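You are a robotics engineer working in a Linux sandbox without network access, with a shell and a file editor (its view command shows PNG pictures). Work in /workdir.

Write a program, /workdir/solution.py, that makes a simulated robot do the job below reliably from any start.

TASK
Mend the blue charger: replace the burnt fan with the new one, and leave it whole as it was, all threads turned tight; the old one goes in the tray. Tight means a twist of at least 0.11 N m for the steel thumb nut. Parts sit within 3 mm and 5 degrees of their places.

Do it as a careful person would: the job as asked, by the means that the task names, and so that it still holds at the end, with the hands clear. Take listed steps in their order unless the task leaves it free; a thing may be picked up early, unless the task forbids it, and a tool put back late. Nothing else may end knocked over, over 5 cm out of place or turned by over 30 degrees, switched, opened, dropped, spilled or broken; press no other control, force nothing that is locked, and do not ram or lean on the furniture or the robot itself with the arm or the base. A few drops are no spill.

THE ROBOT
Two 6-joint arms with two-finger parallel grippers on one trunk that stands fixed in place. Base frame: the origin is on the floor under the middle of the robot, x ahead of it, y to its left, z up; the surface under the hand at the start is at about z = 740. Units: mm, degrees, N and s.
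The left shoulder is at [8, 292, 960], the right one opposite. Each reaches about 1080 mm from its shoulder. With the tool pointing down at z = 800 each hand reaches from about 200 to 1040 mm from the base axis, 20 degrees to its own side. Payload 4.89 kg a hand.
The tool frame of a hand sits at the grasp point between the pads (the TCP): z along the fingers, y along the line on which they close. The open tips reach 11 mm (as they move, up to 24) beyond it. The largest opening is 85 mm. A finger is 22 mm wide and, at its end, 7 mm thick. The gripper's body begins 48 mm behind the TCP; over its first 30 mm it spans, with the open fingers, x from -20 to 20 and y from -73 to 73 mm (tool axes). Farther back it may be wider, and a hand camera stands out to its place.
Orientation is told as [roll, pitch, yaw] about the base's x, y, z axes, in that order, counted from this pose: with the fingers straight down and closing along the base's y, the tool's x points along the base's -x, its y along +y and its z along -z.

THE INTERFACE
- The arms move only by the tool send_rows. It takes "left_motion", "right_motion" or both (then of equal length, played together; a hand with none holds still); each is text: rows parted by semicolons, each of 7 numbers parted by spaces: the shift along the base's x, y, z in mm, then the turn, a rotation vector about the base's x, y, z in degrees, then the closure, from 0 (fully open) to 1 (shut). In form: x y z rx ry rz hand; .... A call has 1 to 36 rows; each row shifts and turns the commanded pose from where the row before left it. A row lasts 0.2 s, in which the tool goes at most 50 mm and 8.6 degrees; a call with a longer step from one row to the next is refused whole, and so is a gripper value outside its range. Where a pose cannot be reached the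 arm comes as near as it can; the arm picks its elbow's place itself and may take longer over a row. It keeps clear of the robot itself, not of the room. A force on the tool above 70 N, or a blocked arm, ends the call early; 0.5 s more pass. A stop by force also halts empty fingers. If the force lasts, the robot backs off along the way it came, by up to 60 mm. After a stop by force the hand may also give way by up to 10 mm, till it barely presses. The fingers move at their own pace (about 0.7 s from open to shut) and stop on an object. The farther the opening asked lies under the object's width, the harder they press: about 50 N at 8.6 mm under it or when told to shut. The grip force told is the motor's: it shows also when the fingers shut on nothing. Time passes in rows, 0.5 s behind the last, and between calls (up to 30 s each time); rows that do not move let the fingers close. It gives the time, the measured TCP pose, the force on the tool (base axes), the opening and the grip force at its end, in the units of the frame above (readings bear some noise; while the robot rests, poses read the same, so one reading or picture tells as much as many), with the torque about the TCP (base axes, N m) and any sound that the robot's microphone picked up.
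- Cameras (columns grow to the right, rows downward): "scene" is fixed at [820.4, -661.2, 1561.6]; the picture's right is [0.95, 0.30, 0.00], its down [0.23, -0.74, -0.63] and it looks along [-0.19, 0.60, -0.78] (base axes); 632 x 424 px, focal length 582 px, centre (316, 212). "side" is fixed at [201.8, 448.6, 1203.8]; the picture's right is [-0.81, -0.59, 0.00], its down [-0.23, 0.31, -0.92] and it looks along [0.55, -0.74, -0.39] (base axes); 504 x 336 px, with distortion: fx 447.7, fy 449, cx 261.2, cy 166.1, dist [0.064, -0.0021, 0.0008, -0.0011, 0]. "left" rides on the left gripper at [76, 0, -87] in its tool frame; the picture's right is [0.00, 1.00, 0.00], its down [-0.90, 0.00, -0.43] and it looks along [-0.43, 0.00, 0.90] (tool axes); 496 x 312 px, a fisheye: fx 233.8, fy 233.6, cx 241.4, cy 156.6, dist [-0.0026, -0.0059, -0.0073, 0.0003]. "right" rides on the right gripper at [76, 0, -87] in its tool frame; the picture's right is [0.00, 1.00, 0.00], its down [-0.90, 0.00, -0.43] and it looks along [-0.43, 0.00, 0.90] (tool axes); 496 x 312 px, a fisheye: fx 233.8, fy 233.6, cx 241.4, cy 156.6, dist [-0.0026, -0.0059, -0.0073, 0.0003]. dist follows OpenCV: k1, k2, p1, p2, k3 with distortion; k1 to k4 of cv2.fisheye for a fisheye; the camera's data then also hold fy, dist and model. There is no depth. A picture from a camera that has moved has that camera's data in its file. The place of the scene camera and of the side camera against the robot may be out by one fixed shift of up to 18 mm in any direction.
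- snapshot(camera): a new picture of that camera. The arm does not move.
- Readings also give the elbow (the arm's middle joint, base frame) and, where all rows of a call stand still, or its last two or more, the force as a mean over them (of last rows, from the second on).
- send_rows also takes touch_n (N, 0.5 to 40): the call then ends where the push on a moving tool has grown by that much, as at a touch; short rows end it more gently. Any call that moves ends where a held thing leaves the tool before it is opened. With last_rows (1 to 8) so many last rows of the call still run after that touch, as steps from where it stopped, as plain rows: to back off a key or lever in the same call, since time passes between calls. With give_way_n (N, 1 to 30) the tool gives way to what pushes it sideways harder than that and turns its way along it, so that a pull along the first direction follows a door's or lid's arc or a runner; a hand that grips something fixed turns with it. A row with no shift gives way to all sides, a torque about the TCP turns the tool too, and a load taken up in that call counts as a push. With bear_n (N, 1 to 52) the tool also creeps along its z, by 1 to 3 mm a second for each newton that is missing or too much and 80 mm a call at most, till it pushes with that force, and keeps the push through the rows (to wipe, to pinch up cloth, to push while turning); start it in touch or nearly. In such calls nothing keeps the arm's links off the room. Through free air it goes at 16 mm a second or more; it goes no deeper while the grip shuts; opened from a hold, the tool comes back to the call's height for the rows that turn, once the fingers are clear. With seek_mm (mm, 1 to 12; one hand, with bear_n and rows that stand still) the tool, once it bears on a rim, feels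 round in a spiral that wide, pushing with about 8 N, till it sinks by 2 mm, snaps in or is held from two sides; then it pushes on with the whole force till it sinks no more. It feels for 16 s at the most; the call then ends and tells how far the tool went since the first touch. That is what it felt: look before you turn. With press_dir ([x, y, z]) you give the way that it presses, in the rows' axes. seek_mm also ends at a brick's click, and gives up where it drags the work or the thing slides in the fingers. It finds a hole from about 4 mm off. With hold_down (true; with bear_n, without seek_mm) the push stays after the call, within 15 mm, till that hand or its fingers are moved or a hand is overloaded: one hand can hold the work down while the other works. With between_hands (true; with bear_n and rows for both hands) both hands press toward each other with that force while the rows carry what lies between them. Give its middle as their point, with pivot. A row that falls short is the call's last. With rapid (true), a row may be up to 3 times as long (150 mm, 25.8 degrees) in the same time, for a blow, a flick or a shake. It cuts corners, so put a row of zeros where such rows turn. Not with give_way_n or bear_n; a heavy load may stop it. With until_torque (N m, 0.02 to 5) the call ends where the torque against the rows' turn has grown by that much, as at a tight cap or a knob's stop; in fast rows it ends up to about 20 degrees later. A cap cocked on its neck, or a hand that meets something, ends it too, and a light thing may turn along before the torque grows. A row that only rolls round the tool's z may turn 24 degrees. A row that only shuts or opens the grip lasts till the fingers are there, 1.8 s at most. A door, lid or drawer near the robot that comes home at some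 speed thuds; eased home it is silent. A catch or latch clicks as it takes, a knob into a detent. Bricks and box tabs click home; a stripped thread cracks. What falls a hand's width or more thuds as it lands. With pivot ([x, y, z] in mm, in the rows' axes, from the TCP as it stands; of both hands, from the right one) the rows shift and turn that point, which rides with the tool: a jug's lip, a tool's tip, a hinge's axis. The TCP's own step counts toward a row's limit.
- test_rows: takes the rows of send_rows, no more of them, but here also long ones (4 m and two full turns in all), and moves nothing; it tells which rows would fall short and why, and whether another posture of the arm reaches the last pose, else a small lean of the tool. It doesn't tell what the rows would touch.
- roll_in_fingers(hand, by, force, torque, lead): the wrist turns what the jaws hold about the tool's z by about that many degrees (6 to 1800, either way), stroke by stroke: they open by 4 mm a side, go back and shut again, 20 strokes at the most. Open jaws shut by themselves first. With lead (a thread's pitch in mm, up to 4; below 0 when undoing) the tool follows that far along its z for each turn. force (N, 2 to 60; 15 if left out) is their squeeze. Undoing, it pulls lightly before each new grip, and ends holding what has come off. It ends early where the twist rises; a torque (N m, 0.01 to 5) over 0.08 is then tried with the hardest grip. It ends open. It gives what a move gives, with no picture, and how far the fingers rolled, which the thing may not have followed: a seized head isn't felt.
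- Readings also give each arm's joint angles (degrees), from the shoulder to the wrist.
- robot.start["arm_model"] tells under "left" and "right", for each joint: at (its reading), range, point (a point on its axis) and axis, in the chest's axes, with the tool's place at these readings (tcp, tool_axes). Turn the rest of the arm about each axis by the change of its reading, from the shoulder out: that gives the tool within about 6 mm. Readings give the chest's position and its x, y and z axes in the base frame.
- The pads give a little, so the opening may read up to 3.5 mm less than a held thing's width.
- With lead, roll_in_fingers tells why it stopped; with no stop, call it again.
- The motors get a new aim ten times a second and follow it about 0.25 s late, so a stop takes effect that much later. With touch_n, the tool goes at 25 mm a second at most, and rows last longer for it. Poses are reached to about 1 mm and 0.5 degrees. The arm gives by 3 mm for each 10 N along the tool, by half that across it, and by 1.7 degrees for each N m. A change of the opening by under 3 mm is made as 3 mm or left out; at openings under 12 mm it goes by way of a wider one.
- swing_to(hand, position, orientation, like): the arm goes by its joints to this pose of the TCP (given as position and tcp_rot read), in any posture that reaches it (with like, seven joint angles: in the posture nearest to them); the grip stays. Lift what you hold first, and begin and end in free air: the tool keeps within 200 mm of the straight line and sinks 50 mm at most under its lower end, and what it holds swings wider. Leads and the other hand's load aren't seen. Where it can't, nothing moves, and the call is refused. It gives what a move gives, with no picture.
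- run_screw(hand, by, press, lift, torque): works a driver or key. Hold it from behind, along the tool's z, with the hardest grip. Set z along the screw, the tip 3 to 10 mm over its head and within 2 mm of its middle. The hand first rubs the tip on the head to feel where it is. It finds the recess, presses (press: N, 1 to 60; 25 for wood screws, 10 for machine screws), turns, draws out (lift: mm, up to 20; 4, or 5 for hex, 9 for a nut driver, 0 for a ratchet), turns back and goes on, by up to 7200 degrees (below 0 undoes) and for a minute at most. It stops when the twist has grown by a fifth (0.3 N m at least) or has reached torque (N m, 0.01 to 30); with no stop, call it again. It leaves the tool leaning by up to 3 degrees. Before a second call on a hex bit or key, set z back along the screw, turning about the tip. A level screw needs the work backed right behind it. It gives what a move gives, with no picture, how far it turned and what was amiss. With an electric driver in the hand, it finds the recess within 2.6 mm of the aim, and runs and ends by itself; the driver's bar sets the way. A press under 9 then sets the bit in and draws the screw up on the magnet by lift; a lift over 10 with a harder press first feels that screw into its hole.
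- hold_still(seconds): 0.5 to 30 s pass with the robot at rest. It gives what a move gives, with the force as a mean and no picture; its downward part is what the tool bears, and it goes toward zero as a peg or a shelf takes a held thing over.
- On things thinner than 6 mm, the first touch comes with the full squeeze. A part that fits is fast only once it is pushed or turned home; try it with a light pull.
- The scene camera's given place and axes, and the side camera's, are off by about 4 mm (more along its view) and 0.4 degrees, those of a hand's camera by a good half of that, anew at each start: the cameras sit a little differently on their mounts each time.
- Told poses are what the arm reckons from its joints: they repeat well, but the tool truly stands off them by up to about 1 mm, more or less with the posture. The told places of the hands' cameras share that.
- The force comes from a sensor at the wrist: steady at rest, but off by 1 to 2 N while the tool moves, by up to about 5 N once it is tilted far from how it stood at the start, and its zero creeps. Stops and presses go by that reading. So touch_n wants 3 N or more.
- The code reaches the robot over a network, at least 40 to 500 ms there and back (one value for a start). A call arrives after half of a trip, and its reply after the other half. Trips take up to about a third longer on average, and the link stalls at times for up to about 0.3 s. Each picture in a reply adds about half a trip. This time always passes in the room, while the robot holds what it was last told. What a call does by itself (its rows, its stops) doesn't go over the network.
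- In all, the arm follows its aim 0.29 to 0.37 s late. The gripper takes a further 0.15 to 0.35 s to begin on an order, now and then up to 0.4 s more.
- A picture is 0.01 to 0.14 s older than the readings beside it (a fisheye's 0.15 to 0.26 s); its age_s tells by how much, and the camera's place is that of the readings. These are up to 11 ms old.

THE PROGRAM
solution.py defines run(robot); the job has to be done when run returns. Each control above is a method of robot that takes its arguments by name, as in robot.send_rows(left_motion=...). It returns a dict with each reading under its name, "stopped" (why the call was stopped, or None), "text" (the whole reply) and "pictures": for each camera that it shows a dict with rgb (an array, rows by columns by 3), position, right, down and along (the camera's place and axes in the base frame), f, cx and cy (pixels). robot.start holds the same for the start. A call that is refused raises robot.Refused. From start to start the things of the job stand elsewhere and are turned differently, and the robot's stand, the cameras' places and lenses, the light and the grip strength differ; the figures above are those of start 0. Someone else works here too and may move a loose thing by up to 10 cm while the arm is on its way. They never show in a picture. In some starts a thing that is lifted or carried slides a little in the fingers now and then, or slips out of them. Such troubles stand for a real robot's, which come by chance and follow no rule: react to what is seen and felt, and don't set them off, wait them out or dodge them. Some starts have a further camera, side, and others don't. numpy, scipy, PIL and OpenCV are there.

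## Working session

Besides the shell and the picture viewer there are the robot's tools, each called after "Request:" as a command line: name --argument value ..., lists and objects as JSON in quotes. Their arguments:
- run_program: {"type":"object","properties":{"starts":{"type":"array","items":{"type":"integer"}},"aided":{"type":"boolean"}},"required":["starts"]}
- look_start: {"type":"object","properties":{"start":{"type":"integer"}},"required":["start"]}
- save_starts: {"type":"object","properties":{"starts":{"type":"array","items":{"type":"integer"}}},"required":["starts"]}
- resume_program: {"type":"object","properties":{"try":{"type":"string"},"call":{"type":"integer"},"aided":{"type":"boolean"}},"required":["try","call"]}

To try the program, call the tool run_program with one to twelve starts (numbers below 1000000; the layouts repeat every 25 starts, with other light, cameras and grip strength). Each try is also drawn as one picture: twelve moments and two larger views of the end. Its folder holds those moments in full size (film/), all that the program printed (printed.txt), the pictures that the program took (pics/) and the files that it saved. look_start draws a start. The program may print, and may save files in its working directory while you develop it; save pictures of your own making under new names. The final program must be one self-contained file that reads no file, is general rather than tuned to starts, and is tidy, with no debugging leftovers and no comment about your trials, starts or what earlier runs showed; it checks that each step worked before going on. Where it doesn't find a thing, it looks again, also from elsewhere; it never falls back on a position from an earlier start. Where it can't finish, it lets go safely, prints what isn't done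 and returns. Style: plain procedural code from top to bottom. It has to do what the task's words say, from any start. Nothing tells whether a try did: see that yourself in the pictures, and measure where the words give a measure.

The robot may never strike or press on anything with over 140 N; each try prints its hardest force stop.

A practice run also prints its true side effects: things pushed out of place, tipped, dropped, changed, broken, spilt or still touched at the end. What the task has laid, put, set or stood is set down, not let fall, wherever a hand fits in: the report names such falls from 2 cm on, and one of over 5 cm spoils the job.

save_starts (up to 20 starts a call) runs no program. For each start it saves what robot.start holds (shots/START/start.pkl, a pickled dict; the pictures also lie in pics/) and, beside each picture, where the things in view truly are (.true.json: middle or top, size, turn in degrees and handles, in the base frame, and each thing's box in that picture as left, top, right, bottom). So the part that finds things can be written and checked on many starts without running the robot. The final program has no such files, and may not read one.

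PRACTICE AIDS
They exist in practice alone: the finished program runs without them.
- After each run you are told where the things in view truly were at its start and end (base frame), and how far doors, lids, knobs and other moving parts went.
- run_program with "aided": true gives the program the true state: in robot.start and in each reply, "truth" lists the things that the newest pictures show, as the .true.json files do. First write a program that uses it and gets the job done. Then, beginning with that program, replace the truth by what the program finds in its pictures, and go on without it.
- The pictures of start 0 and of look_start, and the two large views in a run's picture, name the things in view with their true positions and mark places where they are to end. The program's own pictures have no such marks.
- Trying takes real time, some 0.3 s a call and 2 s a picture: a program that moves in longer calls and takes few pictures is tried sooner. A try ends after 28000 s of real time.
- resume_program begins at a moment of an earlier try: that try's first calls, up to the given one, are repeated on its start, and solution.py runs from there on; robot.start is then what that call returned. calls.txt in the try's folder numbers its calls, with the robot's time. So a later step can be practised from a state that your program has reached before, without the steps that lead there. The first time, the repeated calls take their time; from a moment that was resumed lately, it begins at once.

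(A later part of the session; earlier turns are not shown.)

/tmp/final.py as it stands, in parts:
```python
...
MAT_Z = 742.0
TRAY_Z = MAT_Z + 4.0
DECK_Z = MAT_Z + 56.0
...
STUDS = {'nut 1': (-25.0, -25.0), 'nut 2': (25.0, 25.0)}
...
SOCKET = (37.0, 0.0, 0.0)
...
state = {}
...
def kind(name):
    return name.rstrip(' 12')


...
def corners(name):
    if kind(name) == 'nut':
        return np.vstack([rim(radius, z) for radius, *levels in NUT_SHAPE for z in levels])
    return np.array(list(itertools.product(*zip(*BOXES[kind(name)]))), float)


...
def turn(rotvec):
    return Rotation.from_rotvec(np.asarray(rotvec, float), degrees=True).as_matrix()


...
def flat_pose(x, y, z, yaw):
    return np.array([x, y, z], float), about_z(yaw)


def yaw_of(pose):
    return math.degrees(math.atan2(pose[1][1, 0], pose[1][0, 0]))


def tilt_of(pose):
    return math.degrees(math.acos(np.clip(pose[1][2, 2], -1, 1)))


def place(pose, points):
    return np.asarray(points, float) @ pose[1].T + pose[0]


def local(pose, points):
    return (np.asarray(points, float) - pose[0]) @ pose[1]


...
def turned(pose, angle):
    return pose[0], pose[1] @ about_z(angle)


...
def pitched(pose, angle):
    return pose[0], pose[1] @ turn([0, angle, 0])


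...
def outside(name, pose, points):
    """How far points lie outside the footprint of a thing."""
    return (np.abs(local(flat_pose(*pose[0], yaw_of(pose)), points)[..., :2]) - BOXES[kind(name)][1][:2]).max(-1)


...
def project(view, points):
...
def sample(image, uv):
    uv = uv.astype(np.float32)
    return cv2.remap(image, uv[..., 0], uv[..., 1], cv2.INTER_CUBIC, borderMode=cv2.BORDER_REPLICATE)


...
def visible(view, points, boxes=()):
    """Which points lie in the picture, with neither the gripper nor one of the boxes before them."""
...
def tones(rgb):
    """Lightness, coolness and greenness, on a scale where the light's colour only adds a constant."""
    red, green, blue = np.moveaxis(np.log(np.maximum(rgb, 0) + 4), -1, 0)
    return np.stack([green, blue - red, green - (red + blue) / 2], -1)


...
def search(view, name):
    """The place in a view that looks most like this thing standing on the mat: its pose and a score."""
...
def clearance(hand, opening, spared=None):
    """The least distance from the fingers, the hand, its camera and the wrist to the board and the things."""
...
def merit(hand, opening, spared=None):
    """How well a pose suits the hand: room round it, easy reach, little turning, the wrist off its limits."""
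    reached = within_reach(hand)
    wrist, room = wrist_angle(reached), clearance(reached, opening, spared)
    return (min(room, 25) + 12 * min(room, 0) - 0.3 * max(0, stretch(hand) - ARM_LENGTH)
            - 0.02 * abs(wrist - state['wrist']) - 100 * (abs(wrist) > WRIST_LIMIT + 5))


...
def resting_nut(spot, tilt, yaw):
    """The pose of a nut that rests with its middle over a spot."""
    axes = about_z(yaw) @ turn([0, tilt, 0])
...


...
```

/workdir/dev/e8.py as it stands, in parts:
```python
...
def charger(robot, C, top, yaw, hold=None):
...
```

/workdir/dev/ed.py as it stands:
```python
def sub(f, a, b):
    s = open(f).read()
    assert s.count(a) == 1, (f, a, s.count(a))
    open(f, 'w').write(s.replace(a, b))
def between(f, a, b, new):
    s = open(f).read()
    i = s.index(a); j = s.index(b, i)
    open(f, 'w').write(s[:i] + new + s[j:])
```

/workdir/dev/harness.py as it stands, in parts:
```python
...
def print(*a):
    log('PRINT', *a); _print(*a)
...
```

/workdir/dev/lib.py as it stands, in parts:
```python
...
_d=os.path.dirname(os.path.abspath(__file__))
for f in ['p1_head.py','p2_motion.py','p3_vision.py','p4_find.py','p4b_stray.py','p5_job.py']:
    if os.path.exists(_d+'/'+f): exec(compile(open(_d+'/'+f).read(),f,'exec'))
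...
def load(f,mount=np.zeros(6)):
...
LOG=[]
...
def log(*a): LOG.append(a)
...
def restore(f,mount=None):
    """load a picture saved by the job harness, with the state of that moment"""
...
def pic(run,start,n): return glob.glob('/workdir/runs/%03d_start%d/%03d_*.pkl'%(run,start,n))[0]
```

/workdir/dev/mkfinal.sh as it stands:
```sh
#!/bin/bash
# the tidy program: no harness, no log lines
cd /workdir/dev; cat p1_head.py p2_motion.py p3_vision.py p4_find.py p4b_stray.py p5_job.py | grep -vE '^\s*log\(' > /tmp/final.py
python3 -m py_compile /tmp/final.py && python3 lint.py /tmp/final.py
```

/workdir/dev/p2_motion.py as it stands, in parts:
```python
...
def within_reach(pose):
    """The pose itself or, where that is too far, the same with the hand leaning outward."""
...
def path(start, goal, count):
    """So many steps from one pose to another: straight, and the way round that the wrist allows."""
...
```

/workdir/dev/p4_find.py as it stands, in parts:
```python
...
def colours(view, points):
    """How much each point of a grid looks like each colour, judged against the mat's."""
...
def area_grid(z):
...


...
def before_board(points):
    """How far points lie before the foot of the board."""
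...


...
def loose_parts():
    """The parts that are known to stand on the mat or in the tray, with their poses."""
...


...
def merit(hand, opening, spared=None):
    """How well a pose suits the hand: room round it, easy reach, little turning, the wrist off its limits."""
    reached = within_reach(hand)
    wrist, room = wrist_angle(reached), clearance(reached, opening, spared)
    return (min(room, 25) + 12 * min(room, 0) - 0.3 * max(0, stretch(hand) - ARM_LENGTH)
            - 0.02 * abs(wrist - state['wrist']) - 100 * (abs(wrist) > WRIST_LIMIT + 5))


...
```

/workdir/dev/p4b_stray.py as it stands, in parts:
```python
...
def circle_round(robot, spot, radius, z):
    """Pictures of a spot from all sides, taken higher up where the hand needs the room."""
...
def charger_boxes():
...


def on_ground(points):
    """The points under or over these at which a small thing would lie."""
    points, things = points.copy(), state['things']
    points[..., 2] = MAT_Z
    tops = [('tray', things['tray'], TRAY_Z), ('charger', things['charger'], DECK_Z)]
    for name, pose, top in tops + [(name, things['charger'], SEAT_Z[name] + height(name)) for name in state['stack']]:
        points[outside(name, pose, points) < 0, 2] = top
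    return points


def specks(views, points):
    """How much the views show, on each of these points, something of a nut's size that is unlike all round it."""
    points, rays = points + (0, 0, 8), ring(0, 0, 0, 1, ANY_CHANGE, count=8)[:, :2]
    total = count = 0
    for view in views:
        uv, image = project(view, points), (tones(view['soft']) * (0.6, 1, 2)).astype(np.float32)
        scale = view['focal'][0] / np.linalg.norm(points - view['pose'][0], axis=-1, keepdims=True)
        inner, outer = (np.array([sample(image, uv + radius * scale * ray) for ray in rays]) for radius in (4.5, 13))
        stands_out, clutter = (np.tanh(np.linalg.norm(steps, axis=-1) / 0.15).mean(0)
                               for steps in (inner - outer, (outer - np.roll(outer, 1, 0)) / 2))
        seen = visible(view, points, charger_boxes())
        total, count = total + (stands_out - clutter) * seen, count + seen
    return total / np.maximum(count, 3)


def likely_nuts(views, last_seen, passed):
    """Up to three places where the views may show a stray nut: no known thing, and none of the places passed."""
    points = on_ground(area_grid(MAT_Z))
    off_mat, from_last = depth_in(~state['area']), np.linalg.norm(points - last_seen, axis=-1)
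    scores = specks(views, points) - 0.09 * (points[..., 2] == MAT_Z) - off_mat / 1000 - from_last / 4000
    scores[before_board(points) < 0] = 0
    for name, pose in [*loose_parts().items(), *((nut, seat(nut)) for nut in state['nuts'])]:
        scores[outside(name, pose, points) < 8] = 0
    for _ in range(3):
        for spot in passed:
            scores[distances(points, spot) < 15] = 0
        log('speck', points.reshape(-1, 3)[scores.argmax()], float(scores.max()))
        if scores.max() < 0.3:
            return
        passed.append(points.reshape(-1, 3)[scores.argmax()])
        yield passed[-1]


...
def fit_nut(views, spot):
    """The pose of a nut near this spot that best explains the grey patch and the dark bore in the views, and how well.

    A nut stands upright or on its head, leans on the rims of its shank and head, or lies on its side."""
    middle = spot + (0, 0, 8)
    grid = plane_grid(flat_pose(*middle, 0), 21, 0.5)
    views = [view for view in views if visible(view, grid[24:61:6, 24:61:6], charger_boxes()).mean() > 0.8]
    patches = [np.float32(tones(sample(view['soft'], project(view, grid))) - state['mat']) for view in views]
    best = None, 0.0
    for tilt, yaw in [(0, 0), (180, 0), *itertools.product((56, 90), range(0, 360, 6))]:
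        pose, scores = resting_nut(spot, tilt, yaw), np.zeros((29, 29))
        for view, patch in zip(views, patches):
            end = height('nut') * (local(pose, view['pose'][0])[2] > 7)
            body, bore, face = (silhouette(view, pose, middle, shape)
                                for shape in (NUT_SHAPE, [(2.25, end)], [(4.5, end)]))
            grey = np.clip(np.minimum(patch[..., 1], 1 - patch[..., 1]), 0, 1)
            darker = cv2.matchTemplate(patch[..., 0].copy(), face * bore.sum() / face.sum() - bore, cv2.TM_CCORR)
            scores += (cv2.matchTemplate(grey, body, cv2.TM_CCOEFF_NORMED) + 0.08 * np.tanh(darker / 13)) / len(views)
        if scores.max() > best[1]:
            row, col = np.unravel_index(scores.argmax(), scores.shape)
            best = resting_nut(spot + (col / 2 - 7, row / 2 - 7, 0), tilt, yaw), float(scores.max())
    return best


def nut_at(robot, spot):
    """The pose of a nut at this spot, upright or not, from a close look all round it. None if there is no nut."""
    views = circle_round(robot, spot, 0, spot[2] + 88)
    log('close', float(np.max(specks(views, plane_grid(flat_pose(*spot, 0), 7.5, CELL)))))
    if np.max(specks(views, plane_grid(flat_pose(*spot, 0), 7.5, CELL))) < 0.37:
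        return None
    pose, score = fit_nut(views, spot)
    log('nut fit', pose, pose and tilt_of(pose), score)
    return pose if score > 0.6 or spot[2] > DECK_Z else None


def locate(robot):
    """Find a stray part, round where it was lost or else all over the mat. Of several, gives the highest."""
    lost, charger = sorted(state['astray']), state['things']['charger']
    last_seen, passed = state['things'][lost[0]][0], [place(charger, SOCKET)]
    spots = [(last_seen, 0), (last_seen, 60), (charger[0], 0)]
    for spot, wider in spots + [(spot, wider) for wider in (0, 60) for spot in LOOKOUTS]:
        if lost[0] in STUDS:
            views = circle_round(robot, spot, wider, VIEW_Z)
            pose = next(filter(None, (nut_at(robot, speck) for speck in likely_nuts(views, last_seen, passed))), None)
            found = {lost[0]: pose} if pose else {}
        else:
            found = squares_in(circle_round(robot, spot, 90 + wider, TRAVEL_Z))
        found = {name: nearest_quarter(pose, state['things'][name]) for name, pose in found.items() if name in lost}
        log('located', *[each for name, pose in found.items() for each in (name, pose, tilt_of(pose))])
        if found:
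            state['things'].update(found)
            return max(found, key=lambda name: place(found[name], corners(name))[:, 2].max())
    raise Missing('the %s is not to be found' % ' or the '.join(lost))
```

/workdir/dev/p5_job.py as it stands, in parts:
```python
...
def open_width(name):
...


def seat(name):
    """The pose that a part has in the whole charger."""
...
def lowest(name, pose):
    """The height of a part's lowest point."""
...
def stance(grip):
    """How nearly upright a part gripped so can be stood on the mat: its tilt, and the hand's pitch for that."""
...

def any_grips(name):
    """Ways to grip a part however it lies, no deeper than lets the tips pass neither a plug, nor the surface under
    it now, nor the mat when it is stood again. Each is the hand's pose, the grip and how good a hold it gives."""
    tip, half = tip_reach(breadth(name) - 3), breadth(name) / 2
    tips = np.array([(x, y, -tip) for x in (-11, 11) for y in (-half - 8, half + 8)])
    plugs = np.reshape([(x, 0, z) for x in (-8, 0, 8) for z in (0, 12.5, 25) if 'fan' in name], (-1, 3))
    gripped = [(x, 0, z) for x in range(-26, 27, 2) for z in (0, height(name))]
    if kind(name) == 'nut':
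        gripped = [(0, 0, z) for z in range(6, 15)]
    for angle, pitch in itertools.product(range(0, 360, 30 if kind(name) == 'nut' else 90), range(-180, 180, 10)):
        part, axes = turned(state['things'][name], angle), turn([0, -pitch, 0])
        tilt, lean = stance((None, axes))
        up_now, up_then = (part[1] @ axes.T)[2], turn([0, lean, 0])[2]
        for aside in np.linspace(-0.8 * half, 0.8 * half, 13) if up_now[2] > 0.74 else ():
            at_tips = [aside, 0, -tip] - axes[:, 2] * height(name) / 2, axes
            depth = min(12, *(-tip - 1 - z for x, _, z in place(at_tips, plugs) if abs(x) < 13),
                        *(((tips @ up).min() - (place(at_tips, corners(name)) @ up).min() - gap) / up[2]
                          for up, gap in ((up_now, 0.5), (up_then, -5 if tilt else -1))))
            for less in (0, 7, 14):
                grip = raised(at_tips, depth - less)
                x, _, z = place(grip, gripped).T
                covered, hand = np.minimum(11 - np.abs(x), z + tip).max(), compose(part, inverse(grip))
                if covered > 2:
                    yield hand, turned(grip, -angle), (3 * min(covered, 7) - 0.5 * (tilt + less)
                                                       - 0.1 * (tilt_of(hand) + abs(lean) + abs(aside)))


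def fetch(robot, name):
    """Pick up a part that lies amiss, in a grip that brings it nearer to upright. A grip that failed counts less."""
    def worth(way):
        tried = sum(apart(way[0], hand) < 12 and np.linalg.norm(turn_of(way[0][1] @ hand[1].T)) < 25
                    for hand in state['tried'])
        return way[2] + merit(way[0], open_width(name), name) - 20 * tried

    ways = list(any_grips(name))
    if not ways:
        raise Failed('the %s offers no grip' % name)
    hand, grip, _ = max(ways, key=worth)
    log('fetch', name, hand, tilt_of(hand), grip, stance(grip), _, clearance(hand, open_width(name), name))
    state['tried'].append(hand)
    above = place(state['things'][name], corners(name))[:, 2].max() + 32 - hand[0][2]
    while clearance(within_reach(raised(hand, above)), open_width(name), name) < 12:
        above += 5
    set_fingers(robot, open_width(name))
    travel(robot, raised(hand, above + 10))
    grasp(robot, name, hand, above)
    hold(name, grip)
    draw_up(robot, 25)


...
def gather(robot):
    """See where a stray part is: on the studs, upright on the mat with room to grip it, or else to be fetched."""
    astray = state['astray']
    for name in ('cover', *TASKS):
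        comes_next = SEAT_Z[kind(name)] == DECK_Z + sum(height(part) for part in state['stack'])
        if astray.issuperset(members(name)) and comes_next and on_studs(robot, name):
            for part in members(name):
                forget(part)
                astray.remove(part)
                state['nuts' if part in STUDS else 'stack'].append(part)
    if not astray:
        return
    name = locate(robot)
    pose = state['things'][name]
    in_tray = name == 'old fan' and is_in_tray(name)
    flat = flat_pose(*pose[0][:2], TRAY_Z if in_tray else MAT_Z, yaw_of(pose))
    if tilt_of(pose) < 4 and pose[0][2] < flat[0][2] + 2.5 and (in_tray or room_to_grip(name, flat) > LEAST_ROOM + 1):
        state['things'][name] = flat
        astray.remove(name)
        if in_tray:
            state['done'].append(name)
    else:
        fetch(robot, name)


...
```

```bash
cd /workdir/dev; python3 - <<'EOF'
from ed import *
sub('p4b_stray.py', '''    views = [view for view in views if visible(view, grid[24:61:6, 24:61:6], charger_boxes()).mean() > 0.8]
    patches = [np.float32(tones(sample(view['soft'], project(view, grid))) - state['mat']) for view in views]
''', '''    views = [view for view in views if visible(view, grid[24:61:6, 24:61:6], charger_boxes()).mean() > 0.8]
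    patches = [np.float32((tones(sample(view['soft'], project(view, grid))) - state['mat'])
                          * visible(view, grid, charger_boxes())[..., None]) for view in views]
''')
EOF
cat > t68.py <<'EOF'
from lib import *
import re,pickle,sys
cs=[]
for d in sorted(glob.glob('/workdir/runs/04*_start*')):
    run,s=int(d.split('/')[-1][:3]),int(d.split('start')[-1])
    if not os.path.exists(d+'/log.txt'): continue
    L=open(d+'/log.txt').read().split('\n')
    for i,l in enumerate(L):
        if ' close ' in l and ' speck ' in L[i-1]:
            n=int(l.split()[2][1:]); spot=np.array(re.search(r'\[(.*)\]',L[i-1]).group(1).split(),float); close=float(l.split()[-1])
            if close<0.6 or spot[2]>750:
                fs=[pic(run,s,k) for k in range(int(L[i-1].split()[2][1:])+1,n+1)]
                vs=[restore(f) for f in fs]
                if not vs: continue
                t=[x for v in vs for x in (v['truth'] or []) if 'thumb nut' in x['name'] and math.dist(x['centre'][:2],spot[:2])<15]
                pose,sc=fit_nut(vs,spot)
                print(run,s,n,spot,'close',close,'fit %.2f'%sc,pose and (place(pose,[0,0,7]).round(),round(tilt_of(pose))),t and (t[-1]['centre'],t[-1]['tilt']),flush=True)
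EOF
python3 t68.py | sed 's/array//' | cut -c1-150
```

```text
41 416 86 [ 677.5 -105.   798. ] close 0.46 fit 0.88 (([ 678., -108.,  805.]), 0) ([678.0, -108.0, 805.0], 0)
45 523 103 [ 665.  -177.5  841. ] close 0.32 fit 0.33 (([ 670., -179.,  849.]), 90) []
45 523 111 [ 675.  -152.5  841. ] close 0.31 fit 0.37 (([ 682., -148.,  848.]), 180) []
45 523 127 [ 650. -205.  841.] close 0.24 fit 0.39 (([ 649., -202.,  848.]), 180) []
45 523 143 [ 647.5 -132.5  798. ] close 0.29 fit 0.38 (([ 646., -126.,  805.]), 56) []
45 523 159 [ 640.  -107.5  798. ] close 0.35 fit 0.38 (([ 644., -114.,  805.]), 56) []
45 523 175 [ 685. -180.  841.] close 0.28 fit 0.27 (([ 692., -173.,  848.]), 56) []
45 523 191 [660.   17.5 746. ] close 0.25 fit 0.02 (([661.,  18., 753.]), 56) []
45 523 215 [ 652.5 -262.5  798. ] close 0.19 fit 0.17 (([ 660., -270.,  805.]), 180) []
45 523 223 [ 687.5 -195.   841. ] close 0.28 fit 0.36 (([ 694., -194.,  848.]), 180) []
47 527 113 [620.  -42.5 841. ] close 0.3 fit 0.27 (([627., -50., 848.]), 56) []
47 527 121 [635.  -52.5 841. ] close 0.32 fit 0.44 (([631., -53., 848.]), 180) []
47 527 129 [612.5  17.5 798. ] close 0.28 fit 0.37 (([606.,  10., 805.]), 56) []
48 421 29 [745.  -32.5 798. ] close 0.54 fit 0.88 (([742., -34., 805.]), 0) ([742.0, -35.0, 805.0], 180)
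48 421 46 [745. -40. 798.] close 0.39 fit 0.87 (([747., -40., 805.]), 0) ([748.0, -41.0, 805.0], 0)
48 423 29 [ 655. -130.  798.] close 0.3 fit 0.34 (([ 648., -123.,  805.]), 56) []
48 423 37 [ 647.5 -157.5  841. ] close 0.28 fit 0.40 (([ 640., -160.,  848.]), 180) []
48 423 45 [ 735.  -142.5  742. ] close 0.41 fit 0.86 (([ 735., -142.,  749.]), 56) ([736.0, -141.0, 749.0], 52)
48 423 62 [ 735.  -142.5  742. ] close 0.44 fit 0.86 (([ 734., -142.,  749.]), 56) ([736.0, -141.0, 749.0], 52)
48 423 79 [ 652.5 -132.5  798. ] close 0.29 fit 0.30 (([ 646., -125.,  805.]), 56) []
48 423 87 [ 735.  -142.5  742. ] close 0.44 fit 0.87 (([ 734., -142.,  749.]), 56) ([736.0, -141.0, 749.0], 52)
48 425 58 [ 607.5 -100.   798. ] close 0.31 fit 0.37 (([606., -93., 806.]), 90) []
48 425 66 [ 600. -140.  841.] close 0.3 fit 0.30 (([ 594., -141.,  848.]), 56) []
48 425 90 [ 617.5 -147.5  841. ] close 0.37 fit 0.38 (([ 622., -147.,  848.]), 180) []
48 425 98 [ 602.5 -177.5  798. ] close 0.31 fit 0.00 None []
48 425 114 [ 605.  -157.5  841. ] close 0.31 fit 0.37 (([ 598., -164.,  848.]), 180) []
48 425 130 [632.5 -75.  798. ] close 0.29 fit 0.37 (([628., -76., 805.]), 56) []
48 425 138 [ 667.5 -157.5  798. ] close 0.3 fit 0.73 (([ 664., -158.,  805.]), 56) ([666.0, -157.0, 806.0], 90)
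```

```bash
cd /workdir/dev; python3 - <<'EOF'
from ed import *
f='p4b_stray.py'
sub(f, '''    patches = [np.float32((tones(sample(view['soft'], project(view, grid))) - state['mat'])
                          * visible(view, grid, charger_boxes())[..., None]) for view in views]
''', '''    patches = []
    for view in views:
        light, cool, _ = np.float32(tones(sample(view['soft'], project(view, grid))) - state['mat']).transpose(2, 0, 1)
        patches.append((light.copy(), np.clip(np.minimum(cool, 1 - cool), 0, 1) * visible(view, grid, charger_boxes())))
''')
sub(f, "for view, patch in zip(views, patches):", "for view, (light, grey) in zip(views, patches):")
sub(f, '''            grey = np.clip(np.minimum(patch[..., 1], 1 - patch[..., 1]), 0, 1)
            darker = cv2.matchTemplate(patch[..., 0].copy(), face''', '''            darker = cv2.matchTemplate(light, face''')
between(f, '''    views = circle_round(robot, spot, 0, spot[2] + 88)''', '''

def locate(''', '''    pose, score = fit_nut(circle_round(robot, spot, 0, spot[2] + 88), spot)
    log('nut fit', pose, pose and tilt_of(pose), score)
    return pose if score > 0.6 else None
''')
between(f, 'def on_ground(', 'def specks(', '''def ground_grid():
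    """The points of the area at which a small thing would lie: on the mat, in the tray or on the charger."""
    points = area_grid(MAT_Z)
    for name, top in (('tray', TRAY_Z), ('charger', DECK_Z)):
        points[outside(name, state['things'][name], points) < 0, 2] = top
    return points


def covers_deck(views, points):
    """Which of these points lie on the plain top of the charger, and yet show blue in none of the views."""
    x, y, _ = local(state['things']['charger'], points).transpose(2, 0, 1)
    plain = (np.abs(x) < 84) & (np.abs(y) < 50) & ((np.abs(y) > 22) | (x > 0))
    seen = np.array([visible(view, points, charger_boxes()) for view in views])
    blue = np.array([colours(view, points)['blue'] > 0.5 for view in views])
    return plain & (seen.sum(0) > 1) & ~(seen & blue).any(0)


''')
sub(f, '''    points = on_ground(area_grid(MAT_Z))
''', '''    points = ground_grid()
''')
sub(f, '''    scores[before_board(points) < 0] = 0
    for name, pose in [*loose_parts().items(), *((nut, seat(nut)) for nut in state['nuts'])]:
''', '''    scores += 0.4 * cv2.blur(np.float32(covers_deck(views, points)), (3, 3))
    scores[before_board(points) < 0] = 0
    for name, pose in [*loose_parts().items(), ('guard', seat('guard'))]:
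''')
sub('p4_find.py', "12 * min(room, 0)", "12 * min(room - 2, 0)")
EOF
./mkfinal.sh
cat > t69.py <<'EOF'
from lib import *
import pickle,sys
R=pickle.load(open('/tmp/speckcases.pkl','rb'))
hard=[r for r in R if r['row'][0]<0.6]; rest=[r for r in R if r['row'][0]>=0.6][::12]
for r in hard+rest:
    vs=[restore(f) for f in r['files']]; LOG.clear()
    last_seen=state['things'][min(state['astray'])][0]
    c=list(likely_nuts(vs,last_seen,[place(state['things']['charger'],SOCKET)]))
    print(r['key'],r['truth'],['%.0f:%.2f z%.0f'%(math.dist(a[1][:2],r['truth'][:2]),a[2],a[1][2]) for a in LOG],flush=True)
EOF
python3 t69.py; python3 t68.py | sed 's/array//' | cut -c1-150 | grep -v " 841. "| awk '$0 ~ /fit 0.[5-9]/'
```

```text
unused top: []
1743 lines; longest 120 over 120: []
blank runs [] one blank before section 0
41:401:102 [ 733.2 -163.5  750. ] ['7:0.54 z742', '98:0.35 z798', '134:0.29 z798']
41:416:78 [ 677.5 -107.   798. ] ['2:0.38 z798', '99:0.35 z798', '125:0.30 z798']
45:521:68 [ 832.5 -403.   756. ] ['3:0.56 z742', '347:0.27 z798']
45:521:85 [ 841.6 -434.8  750. ] ['10:0.48 z742', '272:0.20 z742']
47:527:137 [643.6  81.2 749.9] ['6:0.45 z742', '92:0.34 z798', '63:0.32 z798']
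48:421:21 [741.5 -34.  812. ] ['1:0.90 z798', '119:0.32 z746', '229:0.31 z742']
48:421:38 [747. -40. 798.] ['0:0.75 z798', '131:0.31 z746', '248:0.31 z742']
48:422:72 [673.  -14.5 742. ] ['2:0.53 z742', '57:0.31 z746', '63:0.30 z746']
48:423:21 [ 732.1 -147.   745.3] ['79:0.37 z798', '5:0.32 z742', '302:0.31 z742']
48:423:54 [ 731.6 -147.   745.3] ['6:0.32 z742', '83:0.31 z798', '96:0.30 z798']
48:423:71 [ 731.1 -146.7  745.3] ['80:0.32 z798', '6:0.31 z742', '66:0.31 z798']
48:425:50 [ 666. -157.  806.] ['4:0.59 z798', '82:0.32 z798', '104:0.29 z798']
48:425:74 [ 666. -157.  806.] ['2:0.57 z798', '76:0.30 z798']
48:425:82 [ 666. -157.  806.] ['1:0.60 z798', '170:0.30 z746']
48:425:106 [ 666. -157.  806.] ['2:0.62 z798', '83:0.30 z798']
48:425:122 [ 666. -157.  806.] ['4:0.60 z798', '65:0.48 z798', '89:0.37 z798']
41:401:119 [ 532.5 -203.2  750. ] ['10:0.74 z742', '214:0.31 z798', '146:0.26 z742']
41:402:204 [ 550.  -180.2  750. ] ['10:0.77 z742', '210:0.32 z798', '184:0.27 z798']
41:403:76 [860.   11.2 750. ] ['9:0.76 z742', '145:0.37 z798', '244:0.33 z742']
43:501:55 [ 719.5 -224.5  750. ] ['8:0.67 z742', '120:0.29 z798']
45:514:72 [ 568.7 -306.6  750. ] ['9:0.76 z742', '252:0.26 z798']
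45:522:68 [783.5 -73.3 750. ] ['9:0.77 z742', '138:0.29 z798']
46:503:26 [691.5 121.5 742. ] ['1:0.78 z742', '67:0.34 z746', '87:0.33 z798']
47:531:54 [ 785.5 -280.5  742. ] ['2:0.77 z742', '282:0.32 z798', '124:0.23 z742']
48:424:86 [ 860.5 -299.5  742. ] ['2:0.77 z742', '103:0.34 z746', '67:0.33 z746']
41 416 86 [ 677.5 -105.   798. ] close 0.46 fit 0.88 (([ 678., -108.,  805.]), 0) ([678.0, -108.0, 805.0], 0)
48 421 29 [745.  -32.5 798. ] close 0.54 fit 0.88 (([742., -34., 805.]), 0) ([742.0, -35.0, 805.0], 180)
48 421 46 [745. -40. 798.] close 0.39 fit 0.87 (([747., -40., 805.]), 0) ([748.0, -41.0, 805.0], 0)
48 423 45 [ 735.  -142.5  742. ] close 0.41 fit 0.86 (([ 735., -142.,  749.]), 56) ([736.0, -141.0, 749.0], 52)
48 423 62 [ 735.  -142.5  742. ] close 0.44 fit 0.86 (([ 734., -142.,  749.]), 56) ([736.0, -141.0, 749.0], 52)
48 423 87 [ 735.  -142.5  742. ] close 0.44 fit 0.87 (([ 734., -142.,  749.]), 56) ([736.0, -141.0, 749.0], 52)
48 425 138 [ 667.5 -157.5  798. ] close 0.3 fit 0.73 (([ 664., -158.,  805.]), 56) ([666.0, -157.0, 806.0], 90)
```

```bash
cd /workdir/dev; cat > t70.py <<'EOF'
from lib import *
v=restore(pic(48,425,138)); name='nut 1'; ch=state['things']['charger']
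def best():
    w=max(any_grips(name),key=lambda w:w[2]+merit(w[0],open_width(name),name)); return w,clearance(within_reach(w[0]),open_width(name),name)
for y in (39,44,49):
  for yaw in (0,30,60,90):
    spot=place(ch,[16,y,0]); state['things'][name]=resting_nut(spot,90,yaw_of(ch)+yaw)
    w,c=best(); print(y,yaw,'tilt %.0f'%tilt_of(w[0]),stance(w[1]),'%.0f'%w[2],'clear %.1f'%c)
# beside the charger's wall, on the mat
for y in (63,68,74):
  for yaw in (0,45,90):
    spot=place(ch,[16,y,-56]); state['things'][name]=resting_nut(spot,90,yaw_of(ch)+yaw)
    w,c=best(); print('mat',y,yaw,'tilt %.0f'%tilt_of(w[0]),stance(w[1]),'%.0f'%w[2],'clear %.1f'%c)
EOF
python3 t70.py
```

```text
39 0 tilt 20 (0, 62.0) 7 clear -8.6
39 30 tilt 10 (90, 10.0) -30 clear -4.9
39 60 tilt 0 (90, 0.0) -24 clear -1.1
39 90 tilt 10 (90, 10.0) -31 clear 1.8
44 0 tilt 20 (0, 62.0) 7 clear -8.6
44 30 tilt 10 (90, 10.0) -30 clear -4.9
44 60 tilt 20 (0, 62.0) 4 clear 1.0
44 90 tilt 10 (90, 10.0) -29 clear 3.0
49 0 tilt 40 (0, 50.0) 3 clear -4.0
49 30 tilt 20 (0, 62.0) 3 clear -3.4
49 60 tilt 20 (0, 62.0) 6 clear 1.1
49 90 tilt 10 (90, 10.0) -28 clear 3.0
mat 63 0 tilt 20 (0, 62.0) 7 clear -17.0
mat 63 45 tilt 20 (0, 62.0) 6 clear -8.6
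mat 63 90 tilt 20 (90, 20.0) -35 clear 2.1
mat 68 0 tilt 20 (0, 62.0) 7 clear -12.0
mat 68 45 tilt 20 (0, 62.0) 3 clear -4.8
mat 68 90 tilt 10 (90, 10.0) -30 clear 2.2
mat 74 0 tilt 20 (0, 62.0) 6 clear -6.5
mat 74 45 tilt 20 (0, 62.0) 3 clear 1.2
mat 74 90 tilt 30 (90, 30.0) -36 clear 10.9
```

```bash
cd /workdir/dev; python3 - <<'EOF'
from ed import *
f='p5_job.py'
sub(f, "def any_grips(name):", "def any_grips(name, pose, angles):")
sub(f, "itertools.product(range(0, 360, 30 if kind(name) == 'nut' else 90), range(-180, 180, 10))", "itertools.product(angles, range(-180, 180, 10))")
sub(f, "part, axes = turned(state['things'][name], angle), turn([0, -pitch, 0])", "part, axes = turned(pose, angle), turn([0, -pitch, 0])")
sub(f, '''def fetch(robot, name):''', '''def end_grips(name, pose):
    """Ways to grip a lying nut by its ends, as if it stood. They serve only to get it away from a wall."""
    if name not in STUDS or abs(tilt_of(pose) - 90) > 1:
        return []
    standing = flat_pose(*place(pose, [0, 0, 7])[:2], lowest(name, pose), yaw_of(pitched(pose, -90)))
    return [(hand, grip, quality - 60) for hand, grip, quality in any_grips(name, standing, (90, 270))]


def fetch(robot, name):''')
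sub(f, '''    ways = list(any_grips(name))
''', '''    pose = state['things'][name]
    ways = [*any_grips(name, pose, range(0, 360, 30 if name in STUDS else 90)), *end_grips(name, pose)]
''')
sub(f, "above = place(state['things'][name], corners(name))[:, 2].max()", "above = place(pose, corners(name))[:, 2].max()")
sub(f, "lowest(name, pose), yaw_of(pitched(pose, -90)))", "lowest(name, pose), math.degrees(math.atan2(y, x)))")
sub(f, "    standing = flat_pose(", "    x, y, _ = pose[1][:, 2]\n    standing = flat_pose(")
sub('p4b_stray.py', "((np.abs(y) > 22) | (x > 0))", "((np.abs(y) > 22) | (x > -37))")
EOF
sed -i 's/w=max(any_grips(name),key/p=state["things"][name]; w=max([*any_grips(name,p,range(0,360,30)),*end_grips(name,p)],key/' t70.py; python3 t70.py; ./mkfinal.sh
```

```text
39 0 tilt 10 (0, 10.0) -49 clear 2.0
39 30 tilt 10 (90, 10.0) -30 clear -4.9
39 60 tilt 0 (90, 0.0) -24 clear -1.1
39 90 tilt 10 (90, 10.0) -31 clear 1.8
44 0 tilt 10 (0, 10.0) -41 clear 3.0
44 30 tilt 10 (0, -10.0) -56 clear -1.3
44 60 tilt 20 (0, 62.0) 4 clear 1.0
44 90 tilt 10 (90, 10.0) -29 clear 3.0
49 0 tilt 0 (0, 0.0) -44 clear 8.1
49 30 tilt 10 (0, -10.0) -56 clear 3.7
49 60 tilt 20 (0, 62.0) 6 clear 1.1
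49 90 tilt 10 (90, 10.0) -28 clear 3.0
mat 63 0 tilt 20 (0, 20.0) -49 clear 2.4
mat 63 45 tilt 20 (0, 62.0) 6 clear -8.6
mat 63 90 tilt 20 (90, 20.0) -35 clear 2.1
mat 68 0 tilt 20 (0, 20.0) -44 clear 5.1
mat 68 45 tilt 20 (0, 62.0) 3 clear -4.8
mat 68 90 tilt 10 (90, 10.0) -30 clear 2.2
mat 74 0 tilt 30 (0, 30.0) -45 clear 10.2
mat 74 45 tilt 20 (0, 62.0) 3 clear 1.2
mat 74 90 tilt 30 (90, 30.0) -36 clear 10.9
unused top: []
1753 lines; longest 120 over 120: []
blank runs [] one blank before section 0
```

```bash
cd /workdir/dev; ls; cat mk.sh mkfinal.sh; cat chaos.py; wc -l p*.py
```

```text
b_mend.py
b_old.py
b_pick.py
bak
base.py
big.pkl
c1.py
cal.pkl
chaos.py
crop.py
e1.py
e10.py
e11.py
e12.py
e13.py
e2.py
e3.py
e4.py
e5.py
e6.py
e7.py
e8.py
e9.py
ed.py
harness.py
lib.py
lint.py
look.py
mk.sh
mkfinal.sh
mkres.py
mount0.npy
old1
old2
p1_head.py
p2_motion.py
p3_vision.py
p4_find.py
p4b_stray.py
p5_job.py
pr.sh
show.py
sumrun.sh
t1.py
t10.py
t11.py
t12.py
t13.py
t14.py
t15.py
t16.py
t17.py
t18.py
t19.py
t2.py
t20.py
t21.py
t22.py
t3.py
t30.py
t31.py
t32.py
t33.py
t34.py
t35.py
t36.py
t37.py
t38.py
t39.py
t4.py
t40.py
t41.py
t42.py
t43.py
t44.py
t45.py
t46.py
t47.py
t48.py
t49.py
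t5.py
t50.py
t51.py
t52.py
t53.py
t54.py
t55.py
t56.py
t57.py
t58.py
t59.py
t6.py
t60.py
t61.py
t62.py
t63.py
t64.py
t65.py
t66.py
t67.py
t68.py
t69.py
t7.py
t70.py
t8.py
t9.py
#!/bin/bash
# usage: mk.sh experiment.py
cd /workdir/dev; cat p1_head.py p2_motion.py p3_vision.py p4_find.py p4b_stray.py p5_job.py harness.py "$@" > ../solution.py; python3 -m py_compile ../solution.py
#!/bin/bash
# the tidy program: no harness, no log lines
cd /workdir/dev; cat p1_head.py p2_motion.py p3_vision.py p4_find.py p4b_stray.py p5_job.py | grep -vE '^\s*log\(' > /tmp/final.py
python3 -m py_compile /tmp/final.py && python3 lint.py /tmp/final.py

# ---- fault injection
import random
_chaos = dict(rows=None, rng=None, done={}, kinds=None)
TRUE_NAMES = {'nut': 'thumb nut', 'old fan': 'burnt fan', 'new fan': 'new fan', 'guard': 'guard', 'filter': 'filter', 'cover': 'guard'}
def truths(robot, name):
    out = {}
    for cam in ('scene', 'right'):
        t = robot.snapshot(camera=cam).get('truth') or []
        _calls[0] += 1
        for x in (t['things'] if isinstance(t, dict) else t):
            if TRUE_NAMES[kind(name)] in x['name'] or (name == 'cover' and 'filter' in x['name']):
                out[tuple(x['centre'])] = (x['centre'], x['yaw'], x['tilt'])
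    return list(out.values())
_hold = hold
def hold(name, grip):
    _hold(name, grip)
    c = _chaos
    if c['rng'] is None:
        c['rng'] = random.Random(int(1000 * abs(state['mount'][0])) + SEED)
        c['kinds'] = c['rng'].choice(KINDS)
        log('CHAOS kinds', c['kinds'])
    c['rows'] = None
    if kind(name) in c['kinds'] and not state['astray'] and c['done'].get(name, 0) < LIMIT and c['rng'].random() < CHANCE:
        c['rows'] = c['rng'].randint(2, 14)
_send = send
def send(robot, steps, **options):
    c = _chaos
    if state['held'] and c['rows'] is not None and not options and len(steps) > 1:
        if len(steps) < c['rows']:
            c['rows'] -= len(steps)
        else:
            k, name = max(1, c['rows'] - 2), state['held']
            c['rows'] = None
            c['done'][name] = c['done'].get(name, 0) + 1
            steps = list(np.diff(np.round(np.cumsum(steps, 0), 1), axis=0, prepend=0))[:k + 3]
            text = '; '.join(' '.join('%.1f' % v for v in step) + ' %.3f' % (1 if i < k else 1 - (breadth(name) + 3) / FULLY_OPEN) for i, step in enumerate(steps + [np.zeros(6)] * 2))
            note(robot.send_rows(right_motion=text))
            state['aim'] = state['hand']
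            state['held'] = None
            _send(robot, [np.zeros(6)])
            robot.hold_still(seconds=2); _calls[0] += 1
            log('CHAOS drop', name, state['hand'], truths(robot, name))
            state['held'] = name
            raise Failed('the %s slipped out of the fingers' % name)
    return _send(robot, steps, **options)
_circle = circle_round
_rounds = [0]
def circle_round(robot, *a):
    _rounds[0] += 1
    if _rounds[0] > ROUNDS: raise Missing('gave up')
    return _circle(robot, *a)
_locate = locate
def locate(robot):
    _rounds[0] = 0
    try:
        name = _locate(robot)
        log('CHAOS found', name, state['things'][name], tilt_of(state['things'][name]), 'truth', truths(robot, name))
        return name
    except (Missing, Failed):
        name = sorted(state['astray'])[0]
        travel(robot, flat_pose(600, -200, LOOKOUT_Z, 0))
        ts = truths(robot, name)
        log('CHAOS lost', name, ts)
        ts = [t for t in ts if all(math.dist(t[0][:2], p[0][:2]) > 4 for k, p in list(state['things'].items()) + [(n, seat(n)) for n in state['nuts']] if kind(k) == 'nut' and k != name)]
        for t in ts[:1]:
            if t[0][2] > 700:
                for r, z in ((0, VIEW_Z), (0, t[0][2] + 81)) if kind(name) == 'nut' else ((90, TRAVEL_Z),):
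                    _circle(robot, t[0], r, z)
                    log('CHAOS data', name, r, z, t)
        raise Missing('lost')
  181 p1_head.py
  159 p2_motion.py
  267 p3_vision.py
  338 p4_find.py
  225 p4b_stray.py
  609 p5_job.py
 1779 total
```

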